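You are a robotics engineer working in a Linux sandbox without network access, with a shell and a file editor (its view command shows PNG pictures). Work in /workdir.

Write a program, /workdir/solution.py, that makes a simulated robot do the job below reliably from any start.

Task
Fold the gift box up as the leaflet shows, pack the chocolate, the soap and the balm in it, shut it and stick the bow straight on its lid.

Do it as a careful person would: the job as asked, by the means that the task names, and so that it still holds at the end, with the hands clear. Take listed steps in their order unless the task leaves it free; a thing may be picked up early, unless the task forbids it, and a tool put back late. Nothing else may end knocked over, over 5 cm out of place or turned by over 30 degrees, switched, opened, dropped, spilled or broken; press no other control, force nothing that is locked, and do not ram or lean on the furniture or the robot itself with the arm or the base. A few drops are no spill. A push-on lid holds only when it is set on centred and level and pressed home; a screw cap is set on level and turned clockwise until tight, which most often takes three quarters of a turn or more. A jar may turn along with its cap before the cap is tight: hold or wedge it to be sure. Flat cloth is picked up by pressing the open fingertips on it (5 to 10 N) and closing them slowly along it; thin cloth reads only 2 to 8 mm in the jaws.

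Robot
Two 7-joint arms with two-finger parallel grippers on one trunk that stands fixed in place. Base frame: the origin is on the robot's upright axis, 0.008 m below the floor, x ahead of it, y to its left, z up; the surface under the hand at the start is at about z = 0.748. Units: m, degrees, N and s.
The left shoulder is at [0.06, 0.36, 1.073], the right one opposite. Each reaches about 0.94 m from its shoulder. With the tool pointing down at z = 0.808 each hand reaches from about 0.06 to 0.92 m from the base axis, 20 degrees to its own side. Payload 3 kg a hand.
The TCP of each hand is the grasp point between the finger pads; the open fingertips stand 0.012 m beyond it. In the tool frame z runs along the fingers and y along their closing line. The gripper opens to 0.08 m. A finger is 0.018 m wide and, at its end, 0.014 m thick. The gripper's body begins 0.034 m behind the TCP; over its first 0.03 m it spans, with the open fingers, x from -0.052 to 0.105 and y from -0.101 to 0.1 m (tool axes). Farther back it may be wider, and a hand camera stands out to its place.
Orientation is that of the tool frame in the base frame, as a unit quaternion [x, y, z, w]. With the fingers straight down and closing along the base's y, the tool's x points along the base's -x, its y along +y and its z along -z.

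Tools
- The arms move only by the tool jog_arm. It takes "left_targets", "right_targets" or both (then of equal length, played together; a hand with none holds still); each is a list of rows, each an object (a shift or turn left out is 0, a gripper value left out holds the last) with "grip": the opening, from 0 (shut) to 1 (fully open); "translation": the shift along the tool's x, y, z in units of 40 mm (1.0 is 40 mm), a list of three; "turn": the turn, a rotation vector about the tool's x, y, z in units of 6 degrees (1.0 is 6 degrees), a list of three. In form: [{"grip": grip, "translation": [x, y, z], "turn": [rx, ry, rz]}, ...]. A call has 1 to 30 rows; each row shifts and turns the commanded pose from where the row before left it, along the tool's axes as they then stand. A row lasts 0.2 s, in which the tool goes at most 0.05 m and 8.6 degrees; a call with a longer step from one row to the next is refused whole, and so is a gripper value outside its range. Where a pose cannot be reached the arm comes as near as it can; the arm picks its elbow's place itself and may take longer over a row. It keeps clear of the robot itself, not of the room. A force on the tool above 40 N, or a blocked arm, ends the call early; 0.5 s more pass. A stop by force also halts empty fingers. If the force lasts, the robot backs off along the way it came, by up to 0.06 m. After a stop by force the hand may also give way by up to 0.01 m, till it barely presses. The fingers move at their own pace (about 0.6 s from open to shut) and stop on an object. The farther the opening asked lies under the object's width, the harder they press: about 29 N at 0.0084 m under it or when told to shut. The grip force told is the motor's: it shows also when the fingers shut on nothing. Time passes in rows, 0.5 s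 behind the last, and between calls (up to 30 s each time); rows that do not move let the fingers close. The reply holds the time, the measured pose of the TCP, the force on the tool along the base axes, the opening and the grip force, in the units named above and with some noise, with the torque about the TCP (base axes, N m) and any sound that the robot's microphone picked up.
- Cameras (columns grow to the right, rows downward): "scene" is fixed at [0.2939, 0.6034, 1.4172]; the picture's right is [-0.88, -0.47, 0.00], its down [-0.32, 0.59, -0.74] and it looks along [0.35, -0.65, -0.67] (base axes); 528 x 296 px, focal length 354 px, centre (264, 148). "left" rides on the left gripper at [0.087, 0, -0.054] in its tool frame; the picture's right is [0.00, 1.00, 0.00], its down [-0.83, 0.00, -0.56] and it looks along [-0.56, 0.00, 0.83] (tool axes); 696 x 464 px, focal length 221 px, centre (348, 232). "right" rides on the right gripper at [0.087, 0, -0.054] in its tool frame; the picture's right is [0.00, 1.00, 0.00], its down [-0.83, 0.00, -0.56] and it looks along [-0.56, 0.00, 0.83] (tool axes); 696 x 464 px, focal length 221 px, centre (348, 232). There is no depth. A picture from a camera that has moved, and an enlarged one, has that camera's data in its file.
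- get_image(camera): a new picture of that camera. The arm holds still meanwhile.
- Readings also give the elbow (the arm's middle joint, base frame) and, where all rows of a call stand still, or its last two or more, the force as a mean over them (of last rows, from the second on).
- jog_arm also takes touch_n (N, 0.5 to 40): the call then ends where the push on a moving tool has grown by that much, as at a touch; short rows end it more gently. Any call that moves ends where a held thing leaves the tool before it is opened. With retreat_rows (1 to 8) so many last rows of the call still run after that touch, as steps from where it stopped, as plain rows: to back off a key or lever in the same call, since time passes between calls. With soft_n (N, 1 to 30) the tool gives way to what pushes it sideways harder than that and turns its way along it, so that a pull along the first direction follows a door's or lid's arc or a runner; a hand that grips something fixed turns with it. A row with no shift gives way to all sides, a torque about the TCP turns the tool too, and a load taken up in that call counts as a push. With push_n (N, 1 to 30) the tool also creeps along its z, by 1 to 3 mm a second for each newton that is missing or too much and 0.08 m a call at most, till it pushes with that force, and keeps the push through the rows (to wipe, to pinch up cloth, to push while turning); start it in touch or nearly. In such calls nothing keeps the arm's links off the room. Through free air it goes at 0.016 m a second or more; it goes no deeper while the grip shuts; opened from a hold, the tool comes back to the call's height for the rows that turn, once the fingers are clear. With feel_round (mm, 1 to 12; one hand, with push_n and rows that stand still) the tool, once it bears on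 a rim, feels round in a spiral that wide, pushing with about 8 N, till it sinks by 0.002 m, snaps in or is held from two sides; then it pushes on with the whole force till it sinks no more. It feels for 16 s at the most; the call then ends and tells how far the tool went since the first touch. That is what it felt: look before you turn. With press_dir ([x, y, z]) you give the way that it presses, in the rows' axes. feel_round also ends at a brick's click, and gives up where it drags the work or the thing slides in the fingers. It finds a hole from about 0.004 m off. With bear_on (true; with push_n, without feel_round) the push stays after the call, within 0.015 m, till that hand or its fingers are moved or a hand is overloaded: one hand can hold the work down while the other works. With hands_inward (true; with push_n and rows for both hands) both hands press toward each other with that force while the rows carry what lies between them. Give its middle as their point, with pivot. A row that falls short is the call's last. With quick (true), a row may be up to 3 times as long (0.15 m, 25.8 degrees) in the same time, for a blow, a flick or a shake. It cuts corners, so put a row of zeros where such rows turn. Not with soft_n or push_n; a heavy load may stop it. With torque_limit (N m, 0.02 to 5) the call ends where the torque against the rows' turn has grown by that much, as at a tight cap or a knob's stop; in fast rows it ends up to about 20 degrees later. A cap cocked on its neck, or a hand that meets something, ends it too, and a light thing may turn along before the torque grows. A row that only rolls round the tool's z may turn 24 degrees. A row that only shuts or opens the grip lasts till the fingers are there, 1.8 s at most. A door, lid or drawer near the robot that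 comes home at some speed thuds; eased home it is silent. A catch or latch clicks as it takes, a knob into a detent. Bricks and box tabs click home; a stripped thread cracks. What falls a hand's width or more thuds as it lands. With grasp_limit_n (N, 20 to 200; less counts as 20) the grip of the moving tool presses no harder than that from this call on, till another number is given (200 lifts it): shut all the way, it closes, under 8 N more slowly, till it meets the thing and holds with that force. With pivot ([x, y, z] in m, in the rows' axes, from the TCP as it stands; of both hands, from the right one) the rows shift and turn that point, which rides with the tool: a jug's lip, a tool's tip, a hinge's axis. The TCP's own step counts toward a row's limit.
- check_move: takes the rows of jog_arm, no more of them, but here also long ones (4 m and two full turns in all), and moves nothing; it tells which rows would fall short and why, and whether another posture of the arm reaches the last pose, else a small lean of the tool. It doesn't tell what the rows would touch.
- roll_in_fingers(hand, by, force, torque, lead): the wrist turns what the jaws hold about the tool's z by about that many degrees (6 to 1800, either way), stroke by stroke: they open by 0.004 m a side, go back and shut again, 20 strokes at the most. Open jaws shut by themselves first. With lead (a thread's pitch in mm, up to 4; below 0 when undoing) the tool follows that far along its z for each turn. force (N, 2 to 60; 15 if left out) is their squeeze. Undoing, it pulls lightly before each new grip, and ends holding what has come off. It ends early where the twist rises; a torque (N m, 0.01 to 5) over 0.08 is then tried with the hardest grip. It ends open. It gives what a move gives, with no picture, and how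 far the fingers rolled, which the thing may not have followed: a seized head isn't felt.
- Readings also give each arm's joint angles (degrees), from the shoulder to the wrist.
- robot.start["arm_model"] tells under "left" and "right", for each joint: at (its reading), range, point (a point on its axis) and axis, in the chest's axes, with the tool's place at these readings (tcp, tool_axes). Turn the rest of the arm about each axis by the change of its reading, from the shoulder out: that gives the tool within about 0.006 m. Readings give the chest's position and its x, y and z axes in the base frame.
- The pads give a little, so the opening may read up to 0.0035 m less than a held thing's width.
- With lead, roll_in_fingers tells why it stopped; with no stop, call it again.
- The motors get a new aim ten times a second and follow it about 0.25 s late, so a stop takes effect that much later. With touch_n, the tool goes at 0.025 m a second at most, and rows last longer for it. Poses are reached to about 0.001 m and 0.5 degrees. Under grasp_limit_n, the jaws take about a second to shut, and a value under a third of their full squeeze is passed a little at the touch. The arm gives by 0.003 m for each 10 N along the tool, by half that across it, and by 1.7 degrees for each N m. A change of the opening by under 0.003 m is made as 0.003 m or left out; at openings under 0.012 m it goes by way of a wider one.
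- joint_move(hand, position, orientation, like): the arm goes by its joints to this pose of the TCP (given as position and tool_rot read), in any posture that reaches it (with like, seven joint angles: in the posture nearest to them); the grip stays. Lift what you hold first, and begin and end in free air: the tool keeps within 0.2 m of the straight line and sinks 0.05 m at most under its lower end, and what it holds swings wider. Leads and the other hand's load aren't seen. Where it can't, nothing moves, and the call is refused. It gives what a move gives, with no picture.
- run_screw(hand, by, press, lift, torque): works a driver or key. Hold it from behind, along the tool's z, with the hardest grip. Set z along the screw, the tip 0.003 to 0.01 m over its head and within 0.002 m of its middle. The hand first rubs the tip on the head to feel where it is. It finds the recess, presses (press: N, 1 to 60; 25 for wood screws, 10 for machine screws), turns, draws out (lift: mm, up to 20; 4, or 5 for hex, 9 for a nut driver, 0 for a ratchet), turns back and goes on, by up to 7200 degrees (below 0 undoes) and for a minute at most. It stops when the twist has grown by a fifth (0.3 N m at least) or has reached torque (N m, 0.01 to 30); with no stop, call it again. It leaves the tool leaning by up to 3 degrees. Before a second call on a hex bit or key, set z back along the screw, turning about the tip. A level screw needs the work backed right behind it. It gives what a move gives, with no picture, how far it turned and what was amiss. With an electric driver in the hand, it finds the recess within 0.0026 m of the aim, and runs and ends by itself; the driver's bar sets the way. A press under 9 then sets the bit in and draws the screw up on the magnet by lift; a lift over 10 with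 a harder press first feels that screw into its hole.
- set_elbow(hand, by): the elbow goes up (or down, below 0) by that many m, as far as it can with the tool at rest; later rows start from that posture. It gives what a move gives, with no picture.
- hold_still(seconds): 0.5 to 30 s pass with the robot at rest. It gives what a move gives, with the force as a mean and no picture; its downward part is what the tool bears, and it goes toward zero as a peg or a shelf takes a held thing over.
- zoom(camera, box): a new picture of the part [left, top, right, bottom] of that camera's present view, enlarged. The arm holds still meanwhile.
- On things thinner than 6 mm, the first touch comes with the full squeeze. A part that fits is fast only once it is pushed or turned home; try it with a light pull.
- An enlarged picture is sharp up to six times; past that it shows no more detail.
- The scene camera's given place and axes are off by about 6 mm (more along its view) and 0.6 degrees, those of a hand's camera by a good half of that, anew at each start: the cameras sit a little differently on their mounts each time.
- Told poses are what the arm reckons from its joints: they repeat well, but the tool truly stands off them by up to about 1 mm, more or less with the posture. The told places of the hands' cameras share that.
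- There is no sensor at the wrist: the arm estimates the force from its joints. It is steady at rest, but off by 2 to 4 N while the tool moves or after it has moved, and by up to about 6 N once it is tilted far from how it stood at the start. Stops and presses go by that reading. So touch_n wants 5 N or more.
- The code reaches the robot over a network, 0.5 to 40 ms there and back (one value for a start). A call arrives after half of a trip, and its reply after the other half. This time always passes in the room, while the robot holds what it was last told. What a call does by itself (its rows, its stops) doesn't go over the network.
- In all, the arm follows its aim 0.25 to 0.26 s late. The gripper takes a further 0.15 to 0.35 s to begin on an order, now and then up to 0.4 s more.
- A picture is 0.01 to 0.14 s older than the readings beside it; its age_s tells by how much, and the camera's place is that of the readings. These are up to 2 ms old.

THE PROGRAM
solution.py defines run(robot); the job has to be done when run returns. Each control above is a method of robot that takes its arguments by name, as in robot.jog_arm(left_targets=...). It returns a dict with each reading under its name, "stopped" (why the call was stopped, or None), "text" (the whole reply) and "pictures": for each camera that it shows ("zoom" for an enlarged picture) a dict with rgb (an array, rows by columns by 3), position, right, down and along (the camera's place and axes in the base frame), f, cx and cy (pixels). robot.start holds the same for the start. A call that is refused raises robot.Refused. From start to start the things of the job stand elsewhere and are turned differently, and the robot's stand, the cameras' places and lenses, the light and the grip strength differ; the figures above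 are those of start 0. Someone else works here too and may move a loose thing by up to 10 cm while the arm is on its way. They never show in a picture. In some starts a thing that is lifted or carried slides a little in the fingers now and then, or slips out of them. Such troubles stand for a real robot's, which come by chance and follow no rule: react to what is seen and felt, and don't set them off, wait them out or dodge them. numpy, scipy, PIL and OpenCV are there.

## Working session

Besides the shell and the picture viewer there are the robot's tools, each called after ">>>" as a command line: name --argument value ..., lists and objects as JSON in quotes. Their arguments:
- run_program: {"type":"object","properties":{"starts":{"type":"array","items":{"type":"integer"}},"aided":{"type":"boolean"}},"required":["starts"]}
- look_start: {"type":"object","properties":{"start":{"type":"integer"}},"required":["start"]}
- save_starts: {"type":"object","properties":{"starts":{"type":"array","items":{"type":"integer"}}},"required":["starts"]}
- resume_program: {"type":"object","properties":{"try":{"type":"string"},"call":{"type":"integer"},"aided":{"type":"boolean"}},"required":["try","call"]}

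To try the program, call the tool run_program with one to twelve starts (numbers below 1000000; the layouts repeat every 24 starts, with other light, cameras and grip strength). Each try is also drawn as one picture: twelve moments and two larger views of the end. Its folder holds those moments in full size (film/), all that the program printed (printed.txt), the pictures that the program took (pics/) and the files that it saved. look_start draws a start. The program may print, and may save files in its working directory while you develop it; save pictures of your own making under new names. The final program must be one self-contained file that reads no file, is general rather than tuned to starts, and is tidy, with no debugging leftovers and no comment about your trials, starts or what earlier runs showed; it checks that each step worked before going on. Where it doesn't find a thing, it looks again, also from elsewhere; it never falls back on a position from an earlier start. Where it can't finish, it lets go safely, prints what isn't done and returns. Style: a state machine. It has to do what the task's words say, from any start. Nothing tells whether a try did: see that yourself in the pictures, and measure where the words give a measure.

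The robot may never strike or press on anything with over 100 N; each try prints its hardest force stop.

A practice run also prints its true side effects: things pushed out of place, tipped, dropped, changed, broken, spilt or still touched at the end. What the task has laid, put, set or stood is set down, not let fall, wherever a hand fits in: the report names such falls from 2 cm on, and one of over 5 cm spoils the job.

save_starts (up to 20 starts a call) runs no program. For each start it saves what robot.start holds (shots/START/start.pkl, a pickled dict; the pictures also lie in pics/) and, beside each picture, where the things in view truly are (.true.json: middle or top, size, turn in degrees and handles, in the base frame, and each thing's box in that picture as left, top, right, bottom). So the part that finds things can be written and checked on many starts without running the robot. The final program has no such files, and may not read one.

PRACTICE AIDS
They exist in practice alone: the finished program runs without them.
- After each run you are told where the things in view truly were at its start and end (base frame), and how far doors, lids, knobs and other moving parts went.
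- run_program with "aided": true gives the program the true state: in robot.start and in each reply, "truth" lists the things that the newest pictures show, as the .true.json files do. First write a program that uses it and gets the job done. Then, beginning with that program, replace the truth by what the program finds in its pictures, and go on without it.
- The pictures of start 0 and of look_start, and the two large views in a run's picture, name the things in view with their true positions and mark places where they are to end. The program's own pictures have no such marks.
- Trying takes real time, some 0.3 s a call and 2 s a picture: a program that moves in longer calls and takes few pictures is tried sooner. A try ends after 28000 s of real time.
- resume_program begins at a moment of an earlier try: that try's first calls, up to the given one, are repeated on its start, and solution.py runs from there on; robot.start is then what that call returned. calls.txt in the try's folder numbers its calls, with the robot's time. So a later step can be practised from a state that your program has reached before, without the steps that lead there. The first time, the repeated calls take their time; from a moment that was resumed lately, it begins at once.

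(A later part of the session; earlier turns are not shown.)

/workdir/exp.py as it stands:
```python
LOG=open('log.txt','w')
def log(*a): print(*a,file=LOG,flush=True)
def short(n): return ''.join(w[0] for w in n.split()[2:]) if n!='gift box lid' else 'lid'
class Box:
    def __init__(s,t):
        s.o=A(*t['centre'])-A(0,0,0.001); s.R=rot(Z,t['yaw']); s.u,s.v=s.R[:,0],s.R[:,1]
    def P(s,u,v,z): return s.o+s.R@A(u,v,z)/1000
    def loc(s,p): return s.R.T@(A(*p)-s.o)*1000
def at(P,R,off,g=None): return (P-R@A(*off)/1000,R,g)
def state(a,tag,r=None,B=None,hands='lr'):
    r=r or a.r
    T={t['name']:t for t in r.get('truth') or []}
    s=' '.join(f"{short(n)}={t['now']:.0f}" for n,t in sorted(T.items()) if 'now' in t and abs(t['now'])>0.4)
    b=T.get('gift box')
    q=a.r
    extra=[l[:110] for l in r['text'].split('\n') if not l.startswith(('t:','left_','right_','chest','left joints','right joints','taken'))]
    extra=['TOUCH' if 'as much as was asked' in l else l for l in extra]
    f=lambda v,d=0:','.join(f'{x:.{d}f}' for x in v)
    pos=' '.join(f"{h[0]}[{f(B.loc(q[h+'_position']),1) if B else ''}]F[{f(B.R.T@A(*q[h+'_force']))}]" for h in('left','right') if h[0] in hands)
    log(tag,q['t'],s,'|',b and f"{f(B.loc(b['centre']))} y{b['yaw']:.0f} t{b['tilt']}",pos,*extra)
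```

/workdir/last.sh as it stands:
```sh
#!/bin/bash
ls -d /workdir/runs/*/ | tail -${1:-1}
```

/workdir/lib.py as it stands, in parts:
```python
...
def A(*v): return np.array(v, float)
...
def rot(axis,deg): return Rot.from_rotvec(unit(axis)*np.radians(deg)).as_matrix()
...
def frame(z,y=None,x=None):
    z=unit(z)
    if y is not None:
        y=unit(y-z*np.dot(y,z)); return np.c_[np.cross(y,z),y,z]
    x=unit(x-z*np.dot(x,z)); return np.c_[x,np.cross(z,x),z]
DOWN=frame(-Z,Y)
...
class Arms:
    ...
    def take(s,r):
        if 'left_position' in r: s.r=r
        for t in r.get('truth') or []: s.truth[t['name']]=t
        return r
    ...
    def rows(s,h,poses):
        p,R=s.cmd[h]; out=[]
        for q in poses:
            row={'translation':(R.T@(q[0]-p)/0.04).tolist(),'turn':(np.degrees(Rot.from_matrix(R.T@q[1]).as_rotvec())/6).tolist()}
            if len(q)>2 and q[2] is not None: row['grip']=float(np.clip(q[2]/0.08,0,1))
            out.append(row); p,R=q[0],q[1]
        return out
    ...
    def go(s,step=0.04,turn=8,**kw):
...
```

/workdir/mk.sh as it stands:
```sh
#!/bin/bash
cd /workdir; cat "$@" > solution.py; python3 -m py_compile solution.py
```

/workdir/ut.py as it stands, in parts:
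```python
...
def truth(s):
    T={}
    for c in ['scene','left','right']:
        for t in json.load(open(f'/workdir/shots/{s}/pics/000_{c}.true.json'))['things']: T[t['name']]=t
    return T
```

```bash
cd /workdir && cat > t1.py <<'EOF'
def run(robot):
    a=Arms(robot); B=Box(a.truth['gift box'])
    st=lambda tag,r=None:state(a,tag,r,B,'l')
    H=lambda th:rot(B.u,90-th)@frame(-Z,x=-B.u)
    def arc(th,r,g=None):
        t=np.radians(th); return (B.P(-30,-56-r*np.cos(t),1+r*np.sin(t)),H(th),g)
    p,R=a.cmd['right']; q,Q=a.cmd['left']
    a.go(left=[(q-0.03*B.v,Q),(B.P(0,-170,80),Q),(arc(25,90)[0],H(35),0.03)],right=[(p+0.05*Z,R),(p+0.12*Z+0.1*B.u,R),(p+0.12*Z+0.3*B.u,R)]);st('go')
    r=46
    a.go(left=[(arc(25,r)[0],H(35),0.03)]*2+[(arc(30,r)[0],H(35),0.0)]*4,step=0.02);st('shut'); log(a.r['left_width'],a.r['left_grasp_force'])
    prev=35
    for top in (70,90,105,120):
        a.go(left=[arc(prev,r,0)]*2+[arc(t,r) for t in range(prev+5,top+1,5)]);st(f'arc{top}');log(B.R.T@a.r['left_torque'])
        if a.truth['gift box front wall']['now']<40: return
        a.go(left=[arc(top,r,g) for g in (0.02,0.04,0.08)]);st('open');log(B.R.T@a.r['left_torque'])
        prev=top
    for k in range(2):
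        st('wait',a.take(robot.hold_still(seconds=1+k*5)))
    st('pic',a.take(robot.get_image(camera='left')))
EOF
./mk.sh lib.py exp.py t1.py
```

```text
(no output)
```

>>> resume_program --try "012_start19" --call 9 --aided true

```text
start 19: the program ran to its end; ended at 32 s after 5 calls; force stops 1, the hardest at 40 N; side effects: none; picture: runs/014_start19/film.png
truly, at the start (base frame, m): gift box middle [0.6, 0.074, 0.739], turned -84.0 degrees; chocolate middle [0.636, -0.328, 0.754], turned -71.0 degrees; gift box inside top [0.604, 0.075, 0.74], turned -84.0 degrees; soap middle [0.594, -0.251, 0.755], turned -71.0 degrees; balm middle [0.684, -0.221, 0.754], turned -71.0 degrees; bow middle [0.779, -0.266, 0.757], turned -71.0 degrees; gift box front wall middle [0.515, 0.065, 0.739], turned to 0.0 degrees (shut 90.0, open 0.0); gift box left front ear middle [0.505, 0.173, 0.739], turned to -0.0 degrees (shut 90.0, open 0.0); gift box left outer wall middle [0.588, 0.19, 0.739], turned to -0.0 degrees (shut 90.0, open 0.0); gift box left wall top middle [0.584, 0.222, 0.739], turned to 0.0 degrees (shut 90.0, open 0.0); gift box back wall middle [0.686, 0.083, 0.739], turned to -0.0 degrees (shut 90.0, open 0.0); gift box right front ear middle [0.528, -0.042, 0.739], turned to -0.0 degrees (shut 90.0, open 0.0); gift box left inner wall middle [0.581, 0.254, 0.739], turned to 0.0 degrees (shut 90.0, open 0.0); gift box left back ear middle [0.673, 0.191, 0.739], turned to 0.0 degrees (shut 90.0, open 0.0); gift box right outer wall middle [0.612, -0.041, 0.739], turned to -0.0 degrees (shut 90.0, open 0.0); gift box right wall top middle [0.616, -0.073, 0.739], turned to 0.0 degrees (shut 90.0, open 0.0)
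truly, at the end (base frame, m): gift box middle [0.616, 0.075, 0.739], turned -86.0 degrees; chocolate middle [0.636, -0.328, 0.754], turned -71.0 degrees; gift box inside top [0.62, 0.075, 0.74], turned -86.0 degrees; soap middle [0.594, -0.251, 0.755], turned -71.0 degrees; balm middle [0.684, -0.221, 0.754], turned -71.0 degrees; bow middle [0.779, -0.266, 0.757], turned -71.0 degrees; gift box front wall middle [0.534, 0.068, 0.754], turned to 29.8 degrees (shut 90.0, open 0.0); gift box left front ear middle [0.527, 0.176, 0.753], turned to 0.0 degrees (shut 90.0, open 0.0); gift box left outer wall middle [0.607, 0.19, 0.739], turned to 0.0 degrees (shut 90.0, open 0.0); gift box right front ear middle [0.544, -0.039, 0.753], turned to 0.0 degrees (shut 90.0, open 0.0); gift board middle [0.689, -0.265, 0.742], turned -71.0 degrees; gift box left wall top middle [0.605, 0.223, 0.739], turned to -0.0 degrees (shut 90.0, open 0.0); gift box right inner wall middle [0.63, -0.105, 0.739], turned to -0.0 degrees (shut 90.0, open 0.0); gift box right outer wall middle [0.625, -0.041, 0.739], turned to 0.0 degrees (shut 90.0, open 0.0); gift box left inner wall middle [0.602, 0.254, 0.739], turned to -0.0 degrees (shut 90.0, open 0.0); gift box back wall middle [0.702, 0.081, 0.739], turned to -0.0 degrees (shut 90.0, open 0.0)
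truly, parts that move: gift box front wall turns from 90 (shut) to 0 (open) degrees: 0 at the start, 0 to 67.9 on the way, 29.8 at the end; gift box left front ear turns from 90 (shut) to 0 (open) degrees: -0 at the start, -0 to -0 on the way, 0 at the end; gift box left outer wall turns from 90 (shut) to 0 (open) degrees: -0 at the start, -0 to 0.1 on the way, 0 at the end; gift box left wall top turns from 90 (shut) to 0 (open) degrees: 0 at the start, 0 to 0 on the way, -0 at the end; gift box back wall turns from 90 (shut) to 0 (open) degrees: -0 at the start, -0 to -0 on the way, -0 at the end; gift box right front ear turns from 90 (shut) to 0 (open) degrees: -0 at the start, -0 to -0 on the way, 0 at the end; gift box left inner wall turns from 90 (shut) to 0 (open) degrees: 0 at the start, 0 to 0 on the way, -0 at the end; gift box left back ear turns from 90 (shut) to 0 (open) degrees: 0 at the start, 0 to 0 on the way, 0 at the end
```

```bash
cd /workdir && cat $(./last.sh)log.txt
```

```text
go 23.4 fw=25 | 1,4,1 y-84 t0 l[-30.3,-137.3,38.8]F[2,-2,0]
shut 24.8 fw=25 | 1,4,1 y-84 t0 l[-31.0,-98.5,21.1]F[2,-2,-2] stops so far: 1, the hardest at 40 N stopped in row 5 (left hand): the force on the tool passed its limit at 40 N (the readings are from after the 
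0.0296 0.0
arc70 27.1 fw=68 | 1,5,1 y-84 t0 l[-29.5,-70.6,47.6]F[-0,1,7] stops so far: 1, the hardest at 40 N
[0.42812201 0.24659996 0.16      ]
open 29.4 fw=32 | 2,30,1 y-85 t0 l[-29.7,-70.5,47.7]F[2,-2,0] stops so far: 1, the hardest at 40 N
[0.13765012 0.06597305 0.07      ]
arc90 31.9 fw=30 | 2,37,1 y-86 t0 l[-29.9,-56.7,47.7]F[0,-3,2] stops so far: 1, the hardest at 40 N
[ 0.30516593 -0.06223948 -0.04      ]
```

```bash
cd /workdir && cat runs/014_start19/calls.txt | tail -6; cat > t1.py <<'EOF'
def run(robot):
    a=Arms(robot); B=Box(a.truth['gift box'])
    st=lambda tag,r=None:state(a,tag,r,B,'l')
    H=lambda th:rot(B.u,90-th)@frame(-Z,x=-B.u)
    def arc(th,r,g=None):
        t=np.radians(th); return (B.P(-30,-56-r*np.cos(t),1+r*np.sin(t)),H(th),g)
    r=50
    for top in (80,90,100,110,120,126):
        a.go(left=[arc(top,r)]);st(f'arc{top}');log(B.R.T@a.r['left_torque'],a.r['left_width'],a.r['left_grasp_force'])
    a.go(left=[arc(t,r) for t in range(120,60,-5)]);st('back')
    a.go(left=[arc(65,r,g) for g in (0.02,0.03,0.03)]+[arc(65,90)]);st('open')
    for k in range(3):
        st('wait',a.take(robot.hold_still(seconds=1+k*3)))
EOF
./mk.sh lib.py exp.py t1.py
```

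```text
9 18.9 s jog_arm
10 23.4 s jog_arm
11 24.8 s jog_arm
12 27.1 s jog_arm
13 29.4 s jog_arm
14 31.9 s jog_arm
```

>>> resume_program --try "014_start19" --call 12 --aided true

```text
start 19: the program ran to its end; ended at 51 s after 11 calls; force stops 1, the hardest at 40 N; side effects: none; picture: runs/015_start19/film.png
truly, at the start (base frame, m): gift box middle [0.6, 0.074, 0.739], turned -84.0 degrees; chocolate middle [0.636, -0.328, 0.754], turned -71.0 degrees; gift box inside top [0.604, 0.075, 0.74], turned -84.0 degrees; soap middle [0.594, -0.251, 0.755], turned -71.0 degrees; balm middle [0.684, -0.221, 0.754], turned -71.0 degrees; bow middle [0.779, -0.266, 0.757], turned -71.0 degrees; gift box front wall middle [0.515, 0.065, 0.739], turned to 0.0 degrees (shut 90.0, open 0.0); gift box left front ear middle [0.505, 0.173, 0.739], turned to -0.0 degrees (shut 90.0, open 0.0); gift box left outer wall middle [0.588, 0.19, 0.739], turned to -0.0 degrees (shut 90.0, open 0.0); gift box left wall top middle [0.584, 0.222, 0.739], turned to 0.0 degrees (shut 90.0, open 0.0); gift box back wall middle [0.686, 0.083, 0.739], turned to -0.0 degrees (shut 90.0, open 0.0); gift box right front ear middle [0.528, -0.042, 0.739], turned to -0.0 degrees (shut 90.0, open 0.0); gift box left inner wall middle [0.581, 0.254, 0.739], turned to 0.0 degrees (shut 90.0, open 0.0); gift box left back ear middle [0.673, 0.191, 0.739], turned to 0.0 degrees (shut 90.0, open 0.0); gift box right outer wall middle [0.612, -0.041, 0.739], turned to -0.0 degrees (shut 90.0, open 0.0); gift box right wall top middle [0.616, -0.073, 0.739], turned to 0.0 degrees (shut 90.0, open 0.0)
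truly, at the end (base frame, m): gift box middle [0.582, 0.073, 0.739], turned -84.0 degrees; chocolate middle [0.636, -0.328, 0.754], turned -71.0 degrees; gift box inside top [0.586, 0.074, 0.74], turned -84.0 degrees; soap middle [0.594, -0.251, 0.755], turned -71.0 degrees; balm middle [0.684, -0.221, 0.754], turned -71.0 degrees; bow middle [0.779, -0.266, 0.757], turned -71.0 degrees; gift box front wall middle [0.513, 0.066, 0.765], turned to 63.7 degrees (shut 90.0, open 0.0); gift box left front ear middle [0.502, 0.173, 0.764], turned to 0.0 degrees (shut 90.0, open 0.0); gift board middle [0.689, -0.265, 0.742], turned -71.0 degrees; gift box left outer wall middle [0.569, 0.189, 0.739], turned to 0.1 degrees (shut 90.0, open 0.0); gift box right front ear middle [0.526, -0.042, 0.764], turned to 0.0 degrees (shut 90.0, open 0.0); gift box left wall top middle [0.566, 0.221, 0.739], turned to -0.0 degrees (shut 90.0, open 0.0); gift box right inner wall middle [0.602, -0.106, 0.739], turned to -0.0 degrees (shut 90.0, open 0.0); gift box right outer wall middle [0.595, -0.042, 0.739], turned to 0.0 degrees (shut 90.0, open 0.0); gift box left inner wall middle [0.562, 0.252, 0.739], turned to -0.0 degrees (shut 90.0, open 0.0); gift box back wall middle [0.668, 0.083, 0.739], turned to -0.0 degrees (shut 90.0, open 0.0)
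truly, parts that move: gift box front wall turns from 90 (shut) to 0 (open) degrees: 0 at the start, 0 to 126.6 on the way, 63.7 at the end; gift box left front ear turns from 90 (shut) to 0 (open) degrees: -0 at the start, -0 to -0 on the way, 0 at the end; gift box left outer wall turns from 90 (shut) to 0 (open) degrees: -0 at the start, -0 to 0.1 on the way, 0.1 at the end; gift box left wall top turns from 90 (shut) to 0 (open) degrees: 0 at the start, 0 to 0 on the way, -0 at the end; gift box back wall turns from 90 (shut) to 0 (open) degrees: -0 at the start, -0 to -0 on the way, -0 at the end; gift box right front ear turns from 90 (shut) to 0 (open) degrees: -0 at the start, -0 to -0 on the way, 0 at the end; gift box left inner wall turns from 90 (shut) to 0 (open) degrees: 0 at the start, 0 to 0 on the way, -0 at the end; gift box left back ear turns from 90 (shut) to 0 (open) degrees: 0 at the start, 0 to 0.1 on the way, 0.1 at the end
```

```bash
cd /workdir && cat $(./last.sh)log.txt | sed 's/stops so far.*N//'
```

```text
arc80 28.0 fw=79 | 1,1,1 y-84 t0 l[-29.6,-65.5,50.4]F[2,-3,5] 
[ 0.37845598 -0.13027307  0.01      ] 0.0019 24.9
arc90 28.9 fw=89 | 1,1,1 y-84 t0 l[-29.8,-56.5,51.0]F[-1,-2,8] 
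[0.35118849 0.18430042 0.21      ] 0.0019 24.8
arc100 29.8 fw=100 | 1,-0,1 y-84 t0 l[-29.9,-47.1,50.5]F[-1,-2,8] 
[ 0.35280146 -0.08735634  0.05      ] 0.0019 25.0
arc110 30.7 fw=110 | 1,-1,1 y-84 t0 l[-30.2,-39.8,48.0]F[1,-2,8] 
[0.22503649 0.22772478 0.09      ] 0.0019 24.8
arc120 31.6 fw=121 | 1,-2,1 y-84 t0 l[-30.5,-32.1,44.2]F[-2,-2,8] 
[ 0.17692337 -0.03870556 -0.13      ] 0.0019 25.0
arc126 32.4 fw=127 | -0,-1,1 y-84 t0 l[-30.7,-27.4,41.3]F[-1,-2,8] 
[0.06176188 0.01361873 0.21      ] 0.0019 24.4
back 35.3 fw=65 | -1,-1,1 y-84 t0 l[-31.0,-79.5,46.7]F[-2,-2,10] 
open 37.9 fw=64 | -0,-2,1 y-84 t0 l[-31.0,-95.7,79.3]F[1,-0,2] 
wait 39.4 fw=64 | -0,-2,1 y-84 t0 l[-30.5,-96.0,79.2]F[1,0,1] 
wait 43.9 fw=64 | -0,-2,1 y-84 t0 l[-30.5,-96.0,79.3]F[0,-0,1] 
wait 51.4 fw=64 | -0,-2,1 y-84 t0 l[-30.5,-96.0,79.3]F[0,-0,1] 
```

```bash
cd /workdir
cat > t1.py <<'EOF'
def run(robot):
    a=Arms(robot); B=Box(a.truth['gift box'])
    st=lambda tag,r=None:state(a,tag,r,B,'lr')
    H=lambda th:rot(B.u,90-th)@frame(-Z,x=-B.u)
    def arc(th,r,g=None):
        t=np.radians(th); return (B.P(-30,-56-r*np.cos(t),1+r*np.sin(t)),H(th),g)
    r=50; tip=(0,0,12)
    RR=rot(B.v,15)@frame(-Z,x=B.u)
    a.go(right=[at(B.P(250,0,120),frame(-Z,x=B.u+B.v),tip,0.07),at(B.P(180,0,100),RR,tip),at(B.P(180,0,8),RR,tip)]);st('go')
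    a.take(robot.jog_arm(right_targets=[{}]*3,push_n=25,bear_on=True));st('bear')
    st('wait',a.take(robot.hold_still(seconds=12)))
    off=(0,-15,12)
    def press(th,r=48,g=0.03,h=95):
        t=np.radians(th); return at(B.P(-30,-56-r*np.cos(t),1+r*np.sin(t)),H(h),off,g)
    a.go(left=[arc(t,r) for t in range(120,94,-5)]+[arc(95,r,0.03)]*3+[arc(95,85)]);st('released')
    st('wait',a.take(robot.hold_still(seconds=3)))
    a.go(left=[press(50,80),press(50,50),press(70),press(85),press(100)]);st('100')
    for top in (127,150,165,176):
        a.go(left=[press(t) for t in list(range(105,top,12))+[top]]);st(f'p{top}')
        a.go(left=[press(t) for t in list(range(top,60,-15))+[60]]);st('off')
    a.go(left=[press(t) for t in list(range(105,top,12))+[top]]);st(f'p{top}')
    st('wait',a.take(robot.hold_still(seconds=10)))
    a.go(left=[press(t) for t in list(range(top,60,-15))+[60]]);st('off')
    st('wait',a.take(robot.hold_still(seconds=10)))
    st('pic',a.take(robot.get_image(camera='right')))
EOF
./mk.sh lib.py exp.py t1.py
```

```text
(no output)
```

>>> resume_program --try "015_start19" --call 18 --aided true

```text
start 19: the program ran to its end; ended at 97 s after 19 calls; force stops 2, the hardest at 52 N; side effects: gift box front is still touched; gift box right inner is still touched; picture: runs/016_start19/film.png
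truly, at the start (base frame, m): gift box middle [0.6, 0.074, 0.739], turned -84.0 degrees; chocolate middle [0.636, -0.328, 0.754], turned -71.0 degrees; gift box inside top [0.604, 0.075, 0.74], turned -84.0 degrees; soap middle [0.594, -0.251, 0.755], turned -71.0 degrees; balm middle [0.684, -0.221, 0.754], turned -71.0 degrees; bow middle [0.779, -0.266, 0.757], turned -71.0 degrees; gift box front wall middle [0.515, 0.065, 0.739], turned to 0.0 degrees (shut 90.0, open 0.0); gift box left front ear middle [0.505, 0.173, 0.739], turned to -0.0 degrees (shut 90.0, open 0.0); gift box left outer wall middle [0.588, 0.19, 0.739], turned to -0.0 degrees (shut 90.0, open 0.0); gift box left wall top middle [0.584, 0.222, 0.739], turned to 0.0 degrees (shut 90.0, open 0.0); gift box back wall middle [0.686, 0.083, 0.739], turned to -0.0 degrees (shut 90.0, open 0.0); gift box right front ear middle [0.528, -0.042, 0.739], turned to -0.0 degrees (shut 90.0, open 0.0); gift box left inner wall middle [0.581, 0.254, 0.739], turned to 0.0 degrees (shut 90.0, open 0.0); gift box left back ear middle [0.673, 0.191, 0.739], turned to 0.0 degrees (shut 90.0, open 0.0); gift box right outer wall middle [0.612, -0.041, 0.739], turned to -0.0 degrees (shut 90.0, open 0.0); gift box right wall top middle [0.616, -0.073, 0.739], turned to 0.0 degrees (shut 90.0, open 0.0)
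truly, at the end (base frame, m): gift box middle [0.62, 0.071, 0.739], turned -93.0 degrees; chocolate middle [0.636, -0.328, 0.754], turned -71.0 degrees; gift box inside top [0.624, 0.07, 0.74], turned -93.0 degrees; soap middle [0.594, -0.251, 0.755], turned -71.0 degrees; balm middle [0.684, -0.221, 0.754], turned -71.0 degrees; bow middle [0.779, -0.266, 0.757], turned -71.0 degrees; gift box right inner wall middle [0.611, -0.109, 0.739], turned to 0.1 degrees (shut 90.0, open 0.0); gift box right wall top middle [0.613, -0.077, 0.739], turned to -0.0 degrees (shut 90.0, open 0.0); gift box front wall middle [0.542, 0.074, 0.759], turned to 43.1 degrees (shut 90.0, open 0.0); gift box right outer wall middle [0.614, -0.045, 0.739], turned to -0.1 degrees (shut 90.0, open 0.0); gift box left front ear middle [0.547, 0.182, 0.757], turned to -3.3 degrees (shut 90.0, open 0.0); gift box right front ear middle [0.537, -0.034, 0.757], turned to -3.4 degrees (shut 90.0, open 0.0); gift box right back ear middle [0.699, -0.041, 0.739], turned to 0.1 degrees (shut 90.0, open 0.0); gift box left outer wall middle [0.625, 0.187, 0.739], turned to 0.0 degrees (shut 90.0, open 0.0); gift box left wall top middle [0.627, 0.219, 0.739], turned to 0.1 degrees (shut 90.0, open 0.0); gift board middle [0.689, -0.265, 0.742], turned -71.0 degrees
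truly, parts that move: gift box front wall turns from 90 (shut) to 0 (open) degrees: 0 at the start, 0 to 153.2 on the way, 43.1 at the end; gift box left front ear turns from 90 (shut) to 0 (open) degrees: -0 at the start, -18.7 to -0 on the way, -3.3 at the end; gift box left outer wall turns from 90 (shut) to 0 (open) degrees: -0 at the start, -0 to 0.1 on the way, 0 at the end; gift box left wall top turns from 90 (shut) to 0 (open) degrees: 0 at the start, 0 to 0.1 on the way, 0.1 at the end; gift box back wall turns from 90 (shut) to 0 (open) degrees: -0 at the start, -0 to -0 on the way, -0 at the end; gift box right front ear turns from 90 (shut) to 0 (open) degrees: -0 at the start, -18.7 to -0 on the way, -3.4 at the end; gift box left inner wall turns from 90 (shut) to 0 (open) degrees: 0 at the start, 0 to 0 on the way, -0 at the end; gift box left back ear turns from 90 (shut) to 0 (open) degrees: 0 at the start, 0 to 0.1 on the way, 0.1 at the end
```

```bash
cd /workdir && cat $(./last.sh)log.txt | sed 's/stops so far.*at 40 N//'
```

```text
go 35.9 fw=127 | 0,0,1 y-84 t0 l[-30.6,-26.3,41.2]F[-0,-2,8] r[182.7,0.3,19.3]F[-0,-1,-0] 
bear 37.0 fw=126 | 0,0,1 y-84 t0 l[-30.7,-26.5,41.4]F[-0,-1,7] r[182.0,0.5,15.9]F[8,-10,23] 
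wait 49.5 fw=126 | 0,0,1 y-84 t0 l[-30.9,-26.4,41.4]F[-1,-1,7] r[181.9,0.7,15.9]F[7,-10,24] 
released 52.5 fw=75 | -1,1,1 y-84 t0 l[-29.9,-49.1,83.0]F[-0,-1,0] r[181.3,1.5,15.9]F[6,-7,23] 
wait 56.1 fw=75 | -1,1,1 y-84 t0 l[-29.9,-49.2,82.6]F[-0,-1,0] r[181.3,1.5,15.9]F[6,-7,23] 
100 57.8 fw=99 | -1,1,1 y-84 t0 l[-29.8,-33.3,55.8]F[-2,-2,2] r[181.2,1.8,15.8]F[6,-8,25] 
p127 58.9 fw=128 | -1,1,1 y-84 t0 l[-29.5,-12.0,46.6]F[-1,-4,1] r[181.1,1.8,15.9]F[6,-8,25] 
off 60.6 fw=75 | -1,1,1 y-84 t0 l[-29.5,-65.2,49.9]F[0,-2,1] r[181.1,1.8,15.9]F[6,-8,25] 
p150 62.1 fw=146 lfe=-5 rfe=-5 | -1,3,1 y-84 t0 l[-29.8,-0.4,36.6]F[-3,-8,12] r[180.6,2.2,15.6]F[5,-6,25] 
off 64.0 fw=79 lfe=-1 rfe=-1 | -1,3,1 y-84 t0 l[-29.1,-65.3,50.6]F[1,-2,0] r[180.6,2.2,15.6]F[5,-6,25] 
p165 65.7 fw=153 lfe=-13 rfe=-13 | -0,7,1 y-85 t0 l[-29.7,6.7,30.9]F[-4,-7,22] r[180.9,3.0,15.9]F[4,-4,24] 
off 67.8 fw=82 lfe=-5 rfe=-5 | -0,7,1 y-85 t0 l[-29.5,-65.1,50.0]F[-1,-1,2] r[180.8,3.0,15.9]F[6,-4,25] 
p176 69.9 fw=149 lfe=-19 rfe=-19 riw=1 rwt=-1 | 0,13,1 y-86 t0 l[-29.4,8.4,28.3]F[0,-3,7] r[180.1,2.2,16.3]F[-1,-3,-0] stops so far: 2, the hardest at 52 N stopped in row 7 (left hand): the force on the tool passed its limit at 52 N (the readings are from after the 
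off 72.2 fw=64 lfe=-6 rfe=-6 | 1,19,1 y-88 t0 l[-30.0,-65.6,50.2]F[1,-1,2] r[181.1,4.4,16.1]F[0,-2,4] stops so far: 2, the hardest at 52 N
p176 74.1 fw=112 lfe=-6 rfe=-6 | 7,38,1 y-93 t0 l[-29.4,7.0,21.9]F[-2,-6,23] r[180.8,3.6,16.2]F[0,-0,2] stops so far: 2, the hardest at 52 N
wait 84.6 fw=112 lfe=-6 rfe=-6 | 7,38,1 y-93 t0 l[-29.4,7.3,21.9]F[-1,-6,23] r[180.9,3.5,16.1]F[0,-0,2] stops so far: 2, the hardest at 52 N
off 86.9 fw=44 lfe=-3 rfe=-4 | 6,37,1 y-93 t0 l[-30.0,-65.5,50.9]F[0,-1,3] r[180.5,3.4,16.1]F[0,-2,4] stops so far: 2, the hardest at 52 N
wait 97.4 fw=43 lfe=-3 rfe=-3 | 6,37,1 y-93 t0 l[-30.1,-65.8,50.6]F[0,-1,2] r[180.5,3.4,16.1]F[0,-2,4] stops so far: 2, the hardest at 52 N
pic 97.4 fw=43 lfe=-3 rfe=-3 | 6,37,1 y-93 t0 l[-30.1,-65.8,50.6]F[0,-1,2] r[180.5,3.4,16.1]F[0,-2,4]
```

```bash
cd /workdir && cat > t1.py <<'EOF'
def run(robot):
    a=Arms(robot); B=Box(a.truth['gift box'])
    def st(tag,r=None): log(tag,a.r['t'],a.truth['gift box front wall']['now'])
    H=lambda th:rot(B.u,90-th)@frame(-Z,x=-B.u)
    def arc(th,r,g=None):
        t=np.radians(th); return (B.P(-30,-56-r*np.cos(t),1+r*np.sin(t)),H(th),g)
    r=50; tip=(0,0,12)
    RR=rot(B.v,15)@frame(-Z,x=B.u)
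    a.go(left=[arc(t,r) for t in range(119,94,-8)]+[arc(95,r,0.03)]*3+[arc(95,85)]);st('released')
    a.go(right=[at(B.P(250,0,120),frame(-Z,x=B.u+B.v),tip,0.07),at(B.P(180,0,100),RR,tip),at(B.P(180,0,8),RR,tip)]);st('go')
    a.take(robot.jog_arm(right_targets=[{}]*3,push_n=25,bear_on=True));st('bear')
    B=Box(a.truth['gift box'])
    off=(0,-15,12)
    def press(th,r=48,g=0.03,h=95):
        t=np.radians(th); return at(B.P(-30,-56-r*np.cos(t),1+r*np.sin(t)),H(h),off,g)
    a.go(left=[press(50,80),press(50,50),press(70)])
    for top,hold in ((126,0),(126,0),(126,2),(126,4),(126,8),(126,16),(138,0),(138,8),(138,20)):
        a.go(left=[press(t) for t in list(range(80,top,15))+[top]]);st(f'p{top}')
        if hold: st('wait',a.take(robot.hold_still(seconds=hold)))
        a.go(left=[press(t) for t in list(range(top-15,60,-15))+[60]]);st('   off')
    for k in range(3): st('wait',a.take(robot.hold_still(seconds=6)))
EOF
./mk.sh lib.py exp.py t1.py
```

```text
(no output)
```

>>> resume_program --try "015_start19" --call 18 --aided true

```text
start 19: the program ran to its end; ended at 149 s after 31 calls; force stops 0; side effects: gift box right inner is still touched; picture: runs/017_start19/film.png
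truly, at the start (base frame, m): gift box middle [0.6, 0.074, 0.739], turned -84.0 degrees; chocolate middle [0.636, -0.328, 0.754], turned -71.0 degrees; gift box inside top [0.604, 0.075, 0.74], turned -84.0 degrees; soap middle [0.594, -0.251, 0.755], turned -71.0 degrees; balm middle [0.684, -0.221, 0.754], turned -71.0 degrees; bow middle [0.779, -0.266, 0.757], turned -71.0 degrees; gift box front wall middle [0.515, 0.065, 0.739], turned to 0.0 degrees (shut 90.0, open 0.0); gift box left front ear middle [0.505, 0.173, 0.739], turned to -0.0 degrees (shut 90.0, open 0.0); gift box left outer wall middle [0.588, 0.19, 0.739], turned to -0.0 degrees (shut 90.0, open 0.0); gift box left wall top middle [0.584, 0.222, 0.739], turned to 0.0 degrees (shut 90.0, open 0.0); gift box back wall middle [0.686, 0.083, 0.739], turned to -0.0 degrees (shut 90.0, open 0.0); gift box right front ear middle [0.528, -0.042, 0.739], turned to -0.0 degrees (shut 90.0, open 0.0); gift box left inner wall middle [0.581, 0.254, 0.739], turned to 0.0 degrees (shut 90.0, open 0.0); gift box left back ear middle [0.673, 0.191, 0.739], turned to 0.0 degrees (shut 90.0, open 0.0); gift box right outer wall middle [0.612, -0.041, 0.739], turned to -0.0 degrees (shut 90.0, open 0.0); gift box right wall top middle [0.616, -0.073, 0.739], turned to 0.0 degrees (shut 90.0, open 0.0)
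truly, at the end (base frame, m): gift box middle [0.597, 0.075, 0.739], turned -85.0 degrees; chocolate middle [0.636, -0.328, 0.754], turned -71.0 degrees; gift box inside top [0.601, 0.075, 0.74], turned -85.0 degrees; soap middle [0.594, -0.251, 0.755], turned -71.0 degrees; balm middle [0.684, -0.221, 0.754], turned -71.0 degrees; bow middle [0.779, -0.266, 0.757], turned -71.0 degrees; gift box right inner wall middle [0.615, -0.105, 0.739], turned to 0.3 degrees (shut 90.0, open 0.0); gift box front wall middle [0.538, 0.069, 0.768], turned to 82.4 degrees (shut 90.0, open 0.0); gift box right wall top middle [0.612, -0.073, 0.739], turned to -0.3 degrees (shut 90.0, open 0.0); gift box right outer wall middle [0.609, -0.041, 0.739], turned to -0.0 degrees (shut 90.0, open 0.0); gift box left front ear middle [0.527, 0.176, 0.767], turned to -1.4 degrees (shut 90.0, open 0.0); gift box right front ear middle [0.548, -0.039, 0.767], turned to -1.4 degrees (shut 90.0, open 0.0); gift box left outer wall middle [0.586, 0.19, 0.739], turned to 0.0 degrees (shut 90.0, open 0.0); gift box right back ear middle [0.692, -0.025, 0.739], turned to 0.1 degrees (shut 90.0, open 0.0); gift box back wall middle [0.683, 0.083, 0.739], turned to -0.0 degrees (shut 90.0, open 0.0); gift box left inner wall middle [0.58, 0.254, 0.739], turned to -0.0 degrees (shut 90.0, open 0.0)
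truly, parts that move: gift box front wall turns from 90 (shut) to 0 (open) degrees: 0 at the start, 0 to 139.2 on the way, 82.4 at the end; gift box left front ear turns from 90 (shut) to 0 (open) degrees: -0 at the start, -2 to -0 on the way, -1.4 at the end; gift box left outer wall turns from 90 (shut) to 0 (open) degrees: -0 at the start, -0 to 0.1 on the way, 0 at the end; gift box left wall top turns from 90 (shut) to 0 (open) degrees: 0 at the start, 0 to 0 on the way, 0 at the end; gift box back wall turns from 90 (shut) to 0 (open) degrees: -0 at the start, -0 to -0 on the way, -0 at the end; gift box right front ear turns from 90 (shut) to 0 (open) degrees: -0 at the start, -2 to -0 on the way, -1.4 at the end; gift box left inner wall turns from 90 (shut) to 0 (open) degrees: 0 at the start, 0 to 0 on the way, -0 at the end; gift box left back ear turns from 90 (shut) to 0 (open) degrees: 0 at the start, 0 to 0 on the way, 0 at the end
```

```bash
cd /workdir && cat $(./last.sh)log.txt | tr '\n' ';'
```

```text
released 34.9 63.6;go 38.4 63.5;bear 39.5 63.4;p126 42.1 126.9;   off 43.6 66.7;p126 45.1 127.3;   off 46.6 68.1;p126 48.1 127.0;wait 50.6 126.7;   off 52.1 72.4;p126 53.6 126.9;wait 58.1 126.6;   off 59.6 74.2;p126 61.1 126.1;wait 69.6 125.8;   off 71.1 74.2;p126 72.6 126.1;wait 89.2 125.8;   off 90.7 74.2;p138 92.2 138.6;   off 93.8 76.3;p138 95.4 139.2;wait 103.9 139.1;   off 105.6 82.4;p138 107.1 138.7;wait 127.6 138.5;   off 129.3 82.4;wait 135.8 82.4;wait 142.3 82.4;wait 148.8 82.4;
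```

```bash
cd /workdir
cat > t1.py <<'EOF'
def run(robot):
    a=Arms(robot)
    def probe(tag,**paths):
        r=robot.check_move(**{h+'_targets':a.rows(h,P) for h,P in paths.items()})
        log(tag,r['text'][:600],[k for k in r if k not in('text','truth','pictures','stopped')])
    def pair(tag,RL,RR,y0,g=0.0,dx=0):
        ys=[0.2]+list(y0-0.004*np.arange(28))
        probe(f'{tag} row2 gap={y0+0.1:.3f}',left=[(A(0.55+dx,y,0.95),RL,g) for y in ys],right=[(A(0.55,-0.1,0.95),RR,g)]*29)
    pair('ends',DOWN,DOWN,0.19)
    L,R=frame(-Z,x=Y),frame(-Z,x=-Y)
    pair('blocks',L,R,0.09)
    pair('lean45',rot(X,-45)@L,rot(X,45)@R,0.02)
    pair('horiz',rot(X,-85)@L,rot(X,85)@R,0.02)
    for y in(0.05,0.15,0.27):
      for x in (0.42,0.47):
        probe(f'low x{x} y{y}',left=[(A(x,y,0.85),rot(Y,-40)@L)]+[(A(x,y,0.735),rot(Y,-t)@L) for t in range(50,95,5)])
EOF
./mk.sh lib.py exp.py t1.py; MUJOCO_GL=osmesa python3 -c "
import mujoco;print(mujoco.__version__)
m=mujoco.MjModel.from_xml_string('<mujoco><worldbody><geom size=\"1\"/></worldbody></mujoco>');r=mujoco.Renderer(m);print('osmesa ok')" 2>&1 | tail -1;  MUJOCO_GL=egl python3 -c "
import mujoco
m=mujoco.MjModel.from_xml_string('<mujoco><worldbody><geom size=\"1\"/></worldbody></mujoco>');r=mujoco.Renderer(m);print('egl ok')" 2>&1 | tail -1; python3 -c "import mujoco;print(mujoco.__version__)"
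```

```text
AttributeError: 'NoneType' object has no attribute 'glGetError'
AttributeError: 'NoneType' object has no attribute 'eglQueryString'
3.10.0
```

>>> run_program --starts '[19]' --aided true

```text
start 19: the program ran to its end; ended at 0 s after 10 calls; force stops 0; side effects: none; picture: runs/018_start19/film.png
truly, at the start (base frame, m): gift box middle [0.6, 0.074, 0.739], turned -84.0 degrees; chocolate middle [0.636, -0.328, 0.754], turned -71.0 degrees; gift box inside top [0.604, 0.075, 0.74], turned -84.0 degrees; soap middle [0.594, -0.251, 0.755], turned -71.0 degrees; balm middle [0.684, -0.221, 0.754], turned -71.0 degrees; bow middle [0.779, -0.266, 0.757], turned -71.0 degrees; gift box front wall middle [0.515, 0.065, 0.739], turned to 0.0 degrees (shut 90.0, open 0.0); gift box left front ear middle [0.505, 0.173, 0.739], turned to -0.0 degrees (shut 90.0, open 0.0); gift box left outer wall middle [0.588, 0.19, 0.739], turned to -0.0 degrees (shut 90.0, open 0.0); gift box left wall top middle [0.584, 0.222, 0.739], turned to 0.0 degrees (shut 90.0, open 0.0); gift box back wall middle [0.686, 0.083, 0.739], turned to -0.0 degrees (shut 90.0, open 0.0); gift box right front ear middle [0.528, -0.042, 0.739], turned to -0.0 degrees (shut 90.0, open 0.0); gift box left inner wall middle [0.581, 0.254, 0.739], turned to 0.0 degrees (shut 90.0, open 0.0); gift box left back ear middle [0.673, 0.191, 0.739], turned to 0.0 degrees (shut 90.0, open 0.0); gift box right outer wall middle [0.612, -0.041, 0.739], turned to -0.0 degrees (shut 90.0, open 0.0); gift box right wall top middle [0.616, -0.073, 0.739], turned to 0.0 degrees (shut 90.0, open 0.0)
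truly, at the end (base frame, m): gift box middle [0.6, 0.074, 0.739], turned -84.0 degrees; chocolate middle [0.636, -0.328, 0.754], turned -71.0 degrees; gift box inside top [0.604, 0.075, 0.74], turned -84.0 degrees; soap middle [0.594, -0.251, 0.755], turned -71.0 degrees; balm middle [0.684, -0.221, 0.754], turned -71.0 degrees; bow middle [0.779, -0.266, 0.757], turned -71.0 degrees; gift box front wall middle [0.515, 0.065, 0.739], turned to 0.0 degrees (shut 90.0, open 0.0); gift box left front ear middle [0.505, 0.173, 0.739], turned to -0.0 degrees (shut 90.0, open 0.0); gift box left outer wall middle [0.588, 0.19, 0.739], turned to -0.0 degrees (shut 90.0, open 0.0); gift box left wall top middle [0.584, 0.222, 0.739], turned to 0.0 degrees (shut 90.0, open 0.0); gift box back wall middle [0.686, 0.083, 0.739], turned to -0.0 degrees (shut 90.0, open 0.0); gift box right front ear middle [0.528, -0.042, 0.739], turned to -0.0 degrees (shut 90.0, open 0.0); gift box left inner wall middle [0.581, 0.254, 0.739], turned to 0.0 degrees (shut 90.0, open 0.0); gift box left back ear middle [0.673, 0.191, 0.739], turned to 0.0 degrees (shut 90.0, open 0.0); gift box right outer wall middle [0.612, -0.041, 0.739], turned to -0.0 degrees (shut 90.0, open 0.0); gift box right wall top middle [0.616, -0.073, 0.739], turned to 0.0 degrees (shut 90.0, open 0.0)
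truly, parts that move: gift box front wall turns from 90 (shut) to 0 (open) degrees: 0 at the start, 0 to 0 on the way, 0 at the end; gift box left front ear turns from 90 (shut) to 0 (open) degrees: -0 at the start, -0 to -0 on the way, -0 at the end; gift box left outer wall turns from 90 (shut) to 0 (open) degrees: -0 at the start, -0 to -0 on the way, -0 at the end; gift box left wall top turns from 90 (shut) to 0 (open) degrees: 0 at the start, 0 to 0 on the way, 0 at the end; gift box back wall turns from 90 (shut) to 0 (open) degrees: -0 at the start, -0 to -0 on the way, -0 at the end; gift box right front ear turns from 90 (shut) to 0 (open) degrees: -0 at the start, -0 to -0 on the way, -0 at the end; gift box left inner wall turns from 90 (shut) to 0 (open) degrees: 0 at the start, 0 to 0 on the way, 0 at the end; gift box left back ear turns from 90 (shut) to 0 (open) degrees: 0 at the start, 0 to 0 on the way, 0 at the end
```

```bash
cd /workdir && cat $(./last.sh)log.txt
```

```text
ends row2 gap=0.290 every row is in reach ['every row is in reach']
blocks row2 gap=0.190 left hand would fall short: row 28, 29 (row 28: the arm would meet the other arm; short by 0.007 m and 0.0 degrees; another posture of the arm reaches the last pose) ['left hand would fall short']
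lean45 row2 gap=0.120 every row is in reach ['every row is in reach']
horiz row2 gap=0.120 every row is in reach ['every row is in reach']
low x0.42 y0.05 left hand would fall short: row 9, 10 (row 9: the arm would meet the robot's body; short by 0.0 m and 6.0 degrees; no clear posture reaches the last pose from here; it does with the tool turned by [0.0, 15.0, 0.0] degrees about the base axes) ['left hand would fall short']
low x0.47 y0.05 every row is in reach ['every row is in reach']
low x0.42 y0.15 left hand would fall short: row 9, 10 (row 9: the arm would meet the robot's body; short by 0.0 m and 6.0 degrees; no clear posture reaches the last pose from here; it does with the tool turned by [0.0, 15.0, 0.0] degrees about the base axes) ['left hand would fall short']
low x0.47 y0.15 every row is in reach ['every row is in reach']
low x0.42 y0.27 left hand would fall short: row 9, 10 (row 9: the arm would meet the robot's body; short by 0.0 m and 8.0 degrees; no clear posture reaches the last pose from here; it does with the tool turned by [0.0, 15.0, 0.0] degrees about the base axes) ['left hand would fall short']
low x0.47 y0.27 every row is in reach ['every row is in reach']
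```

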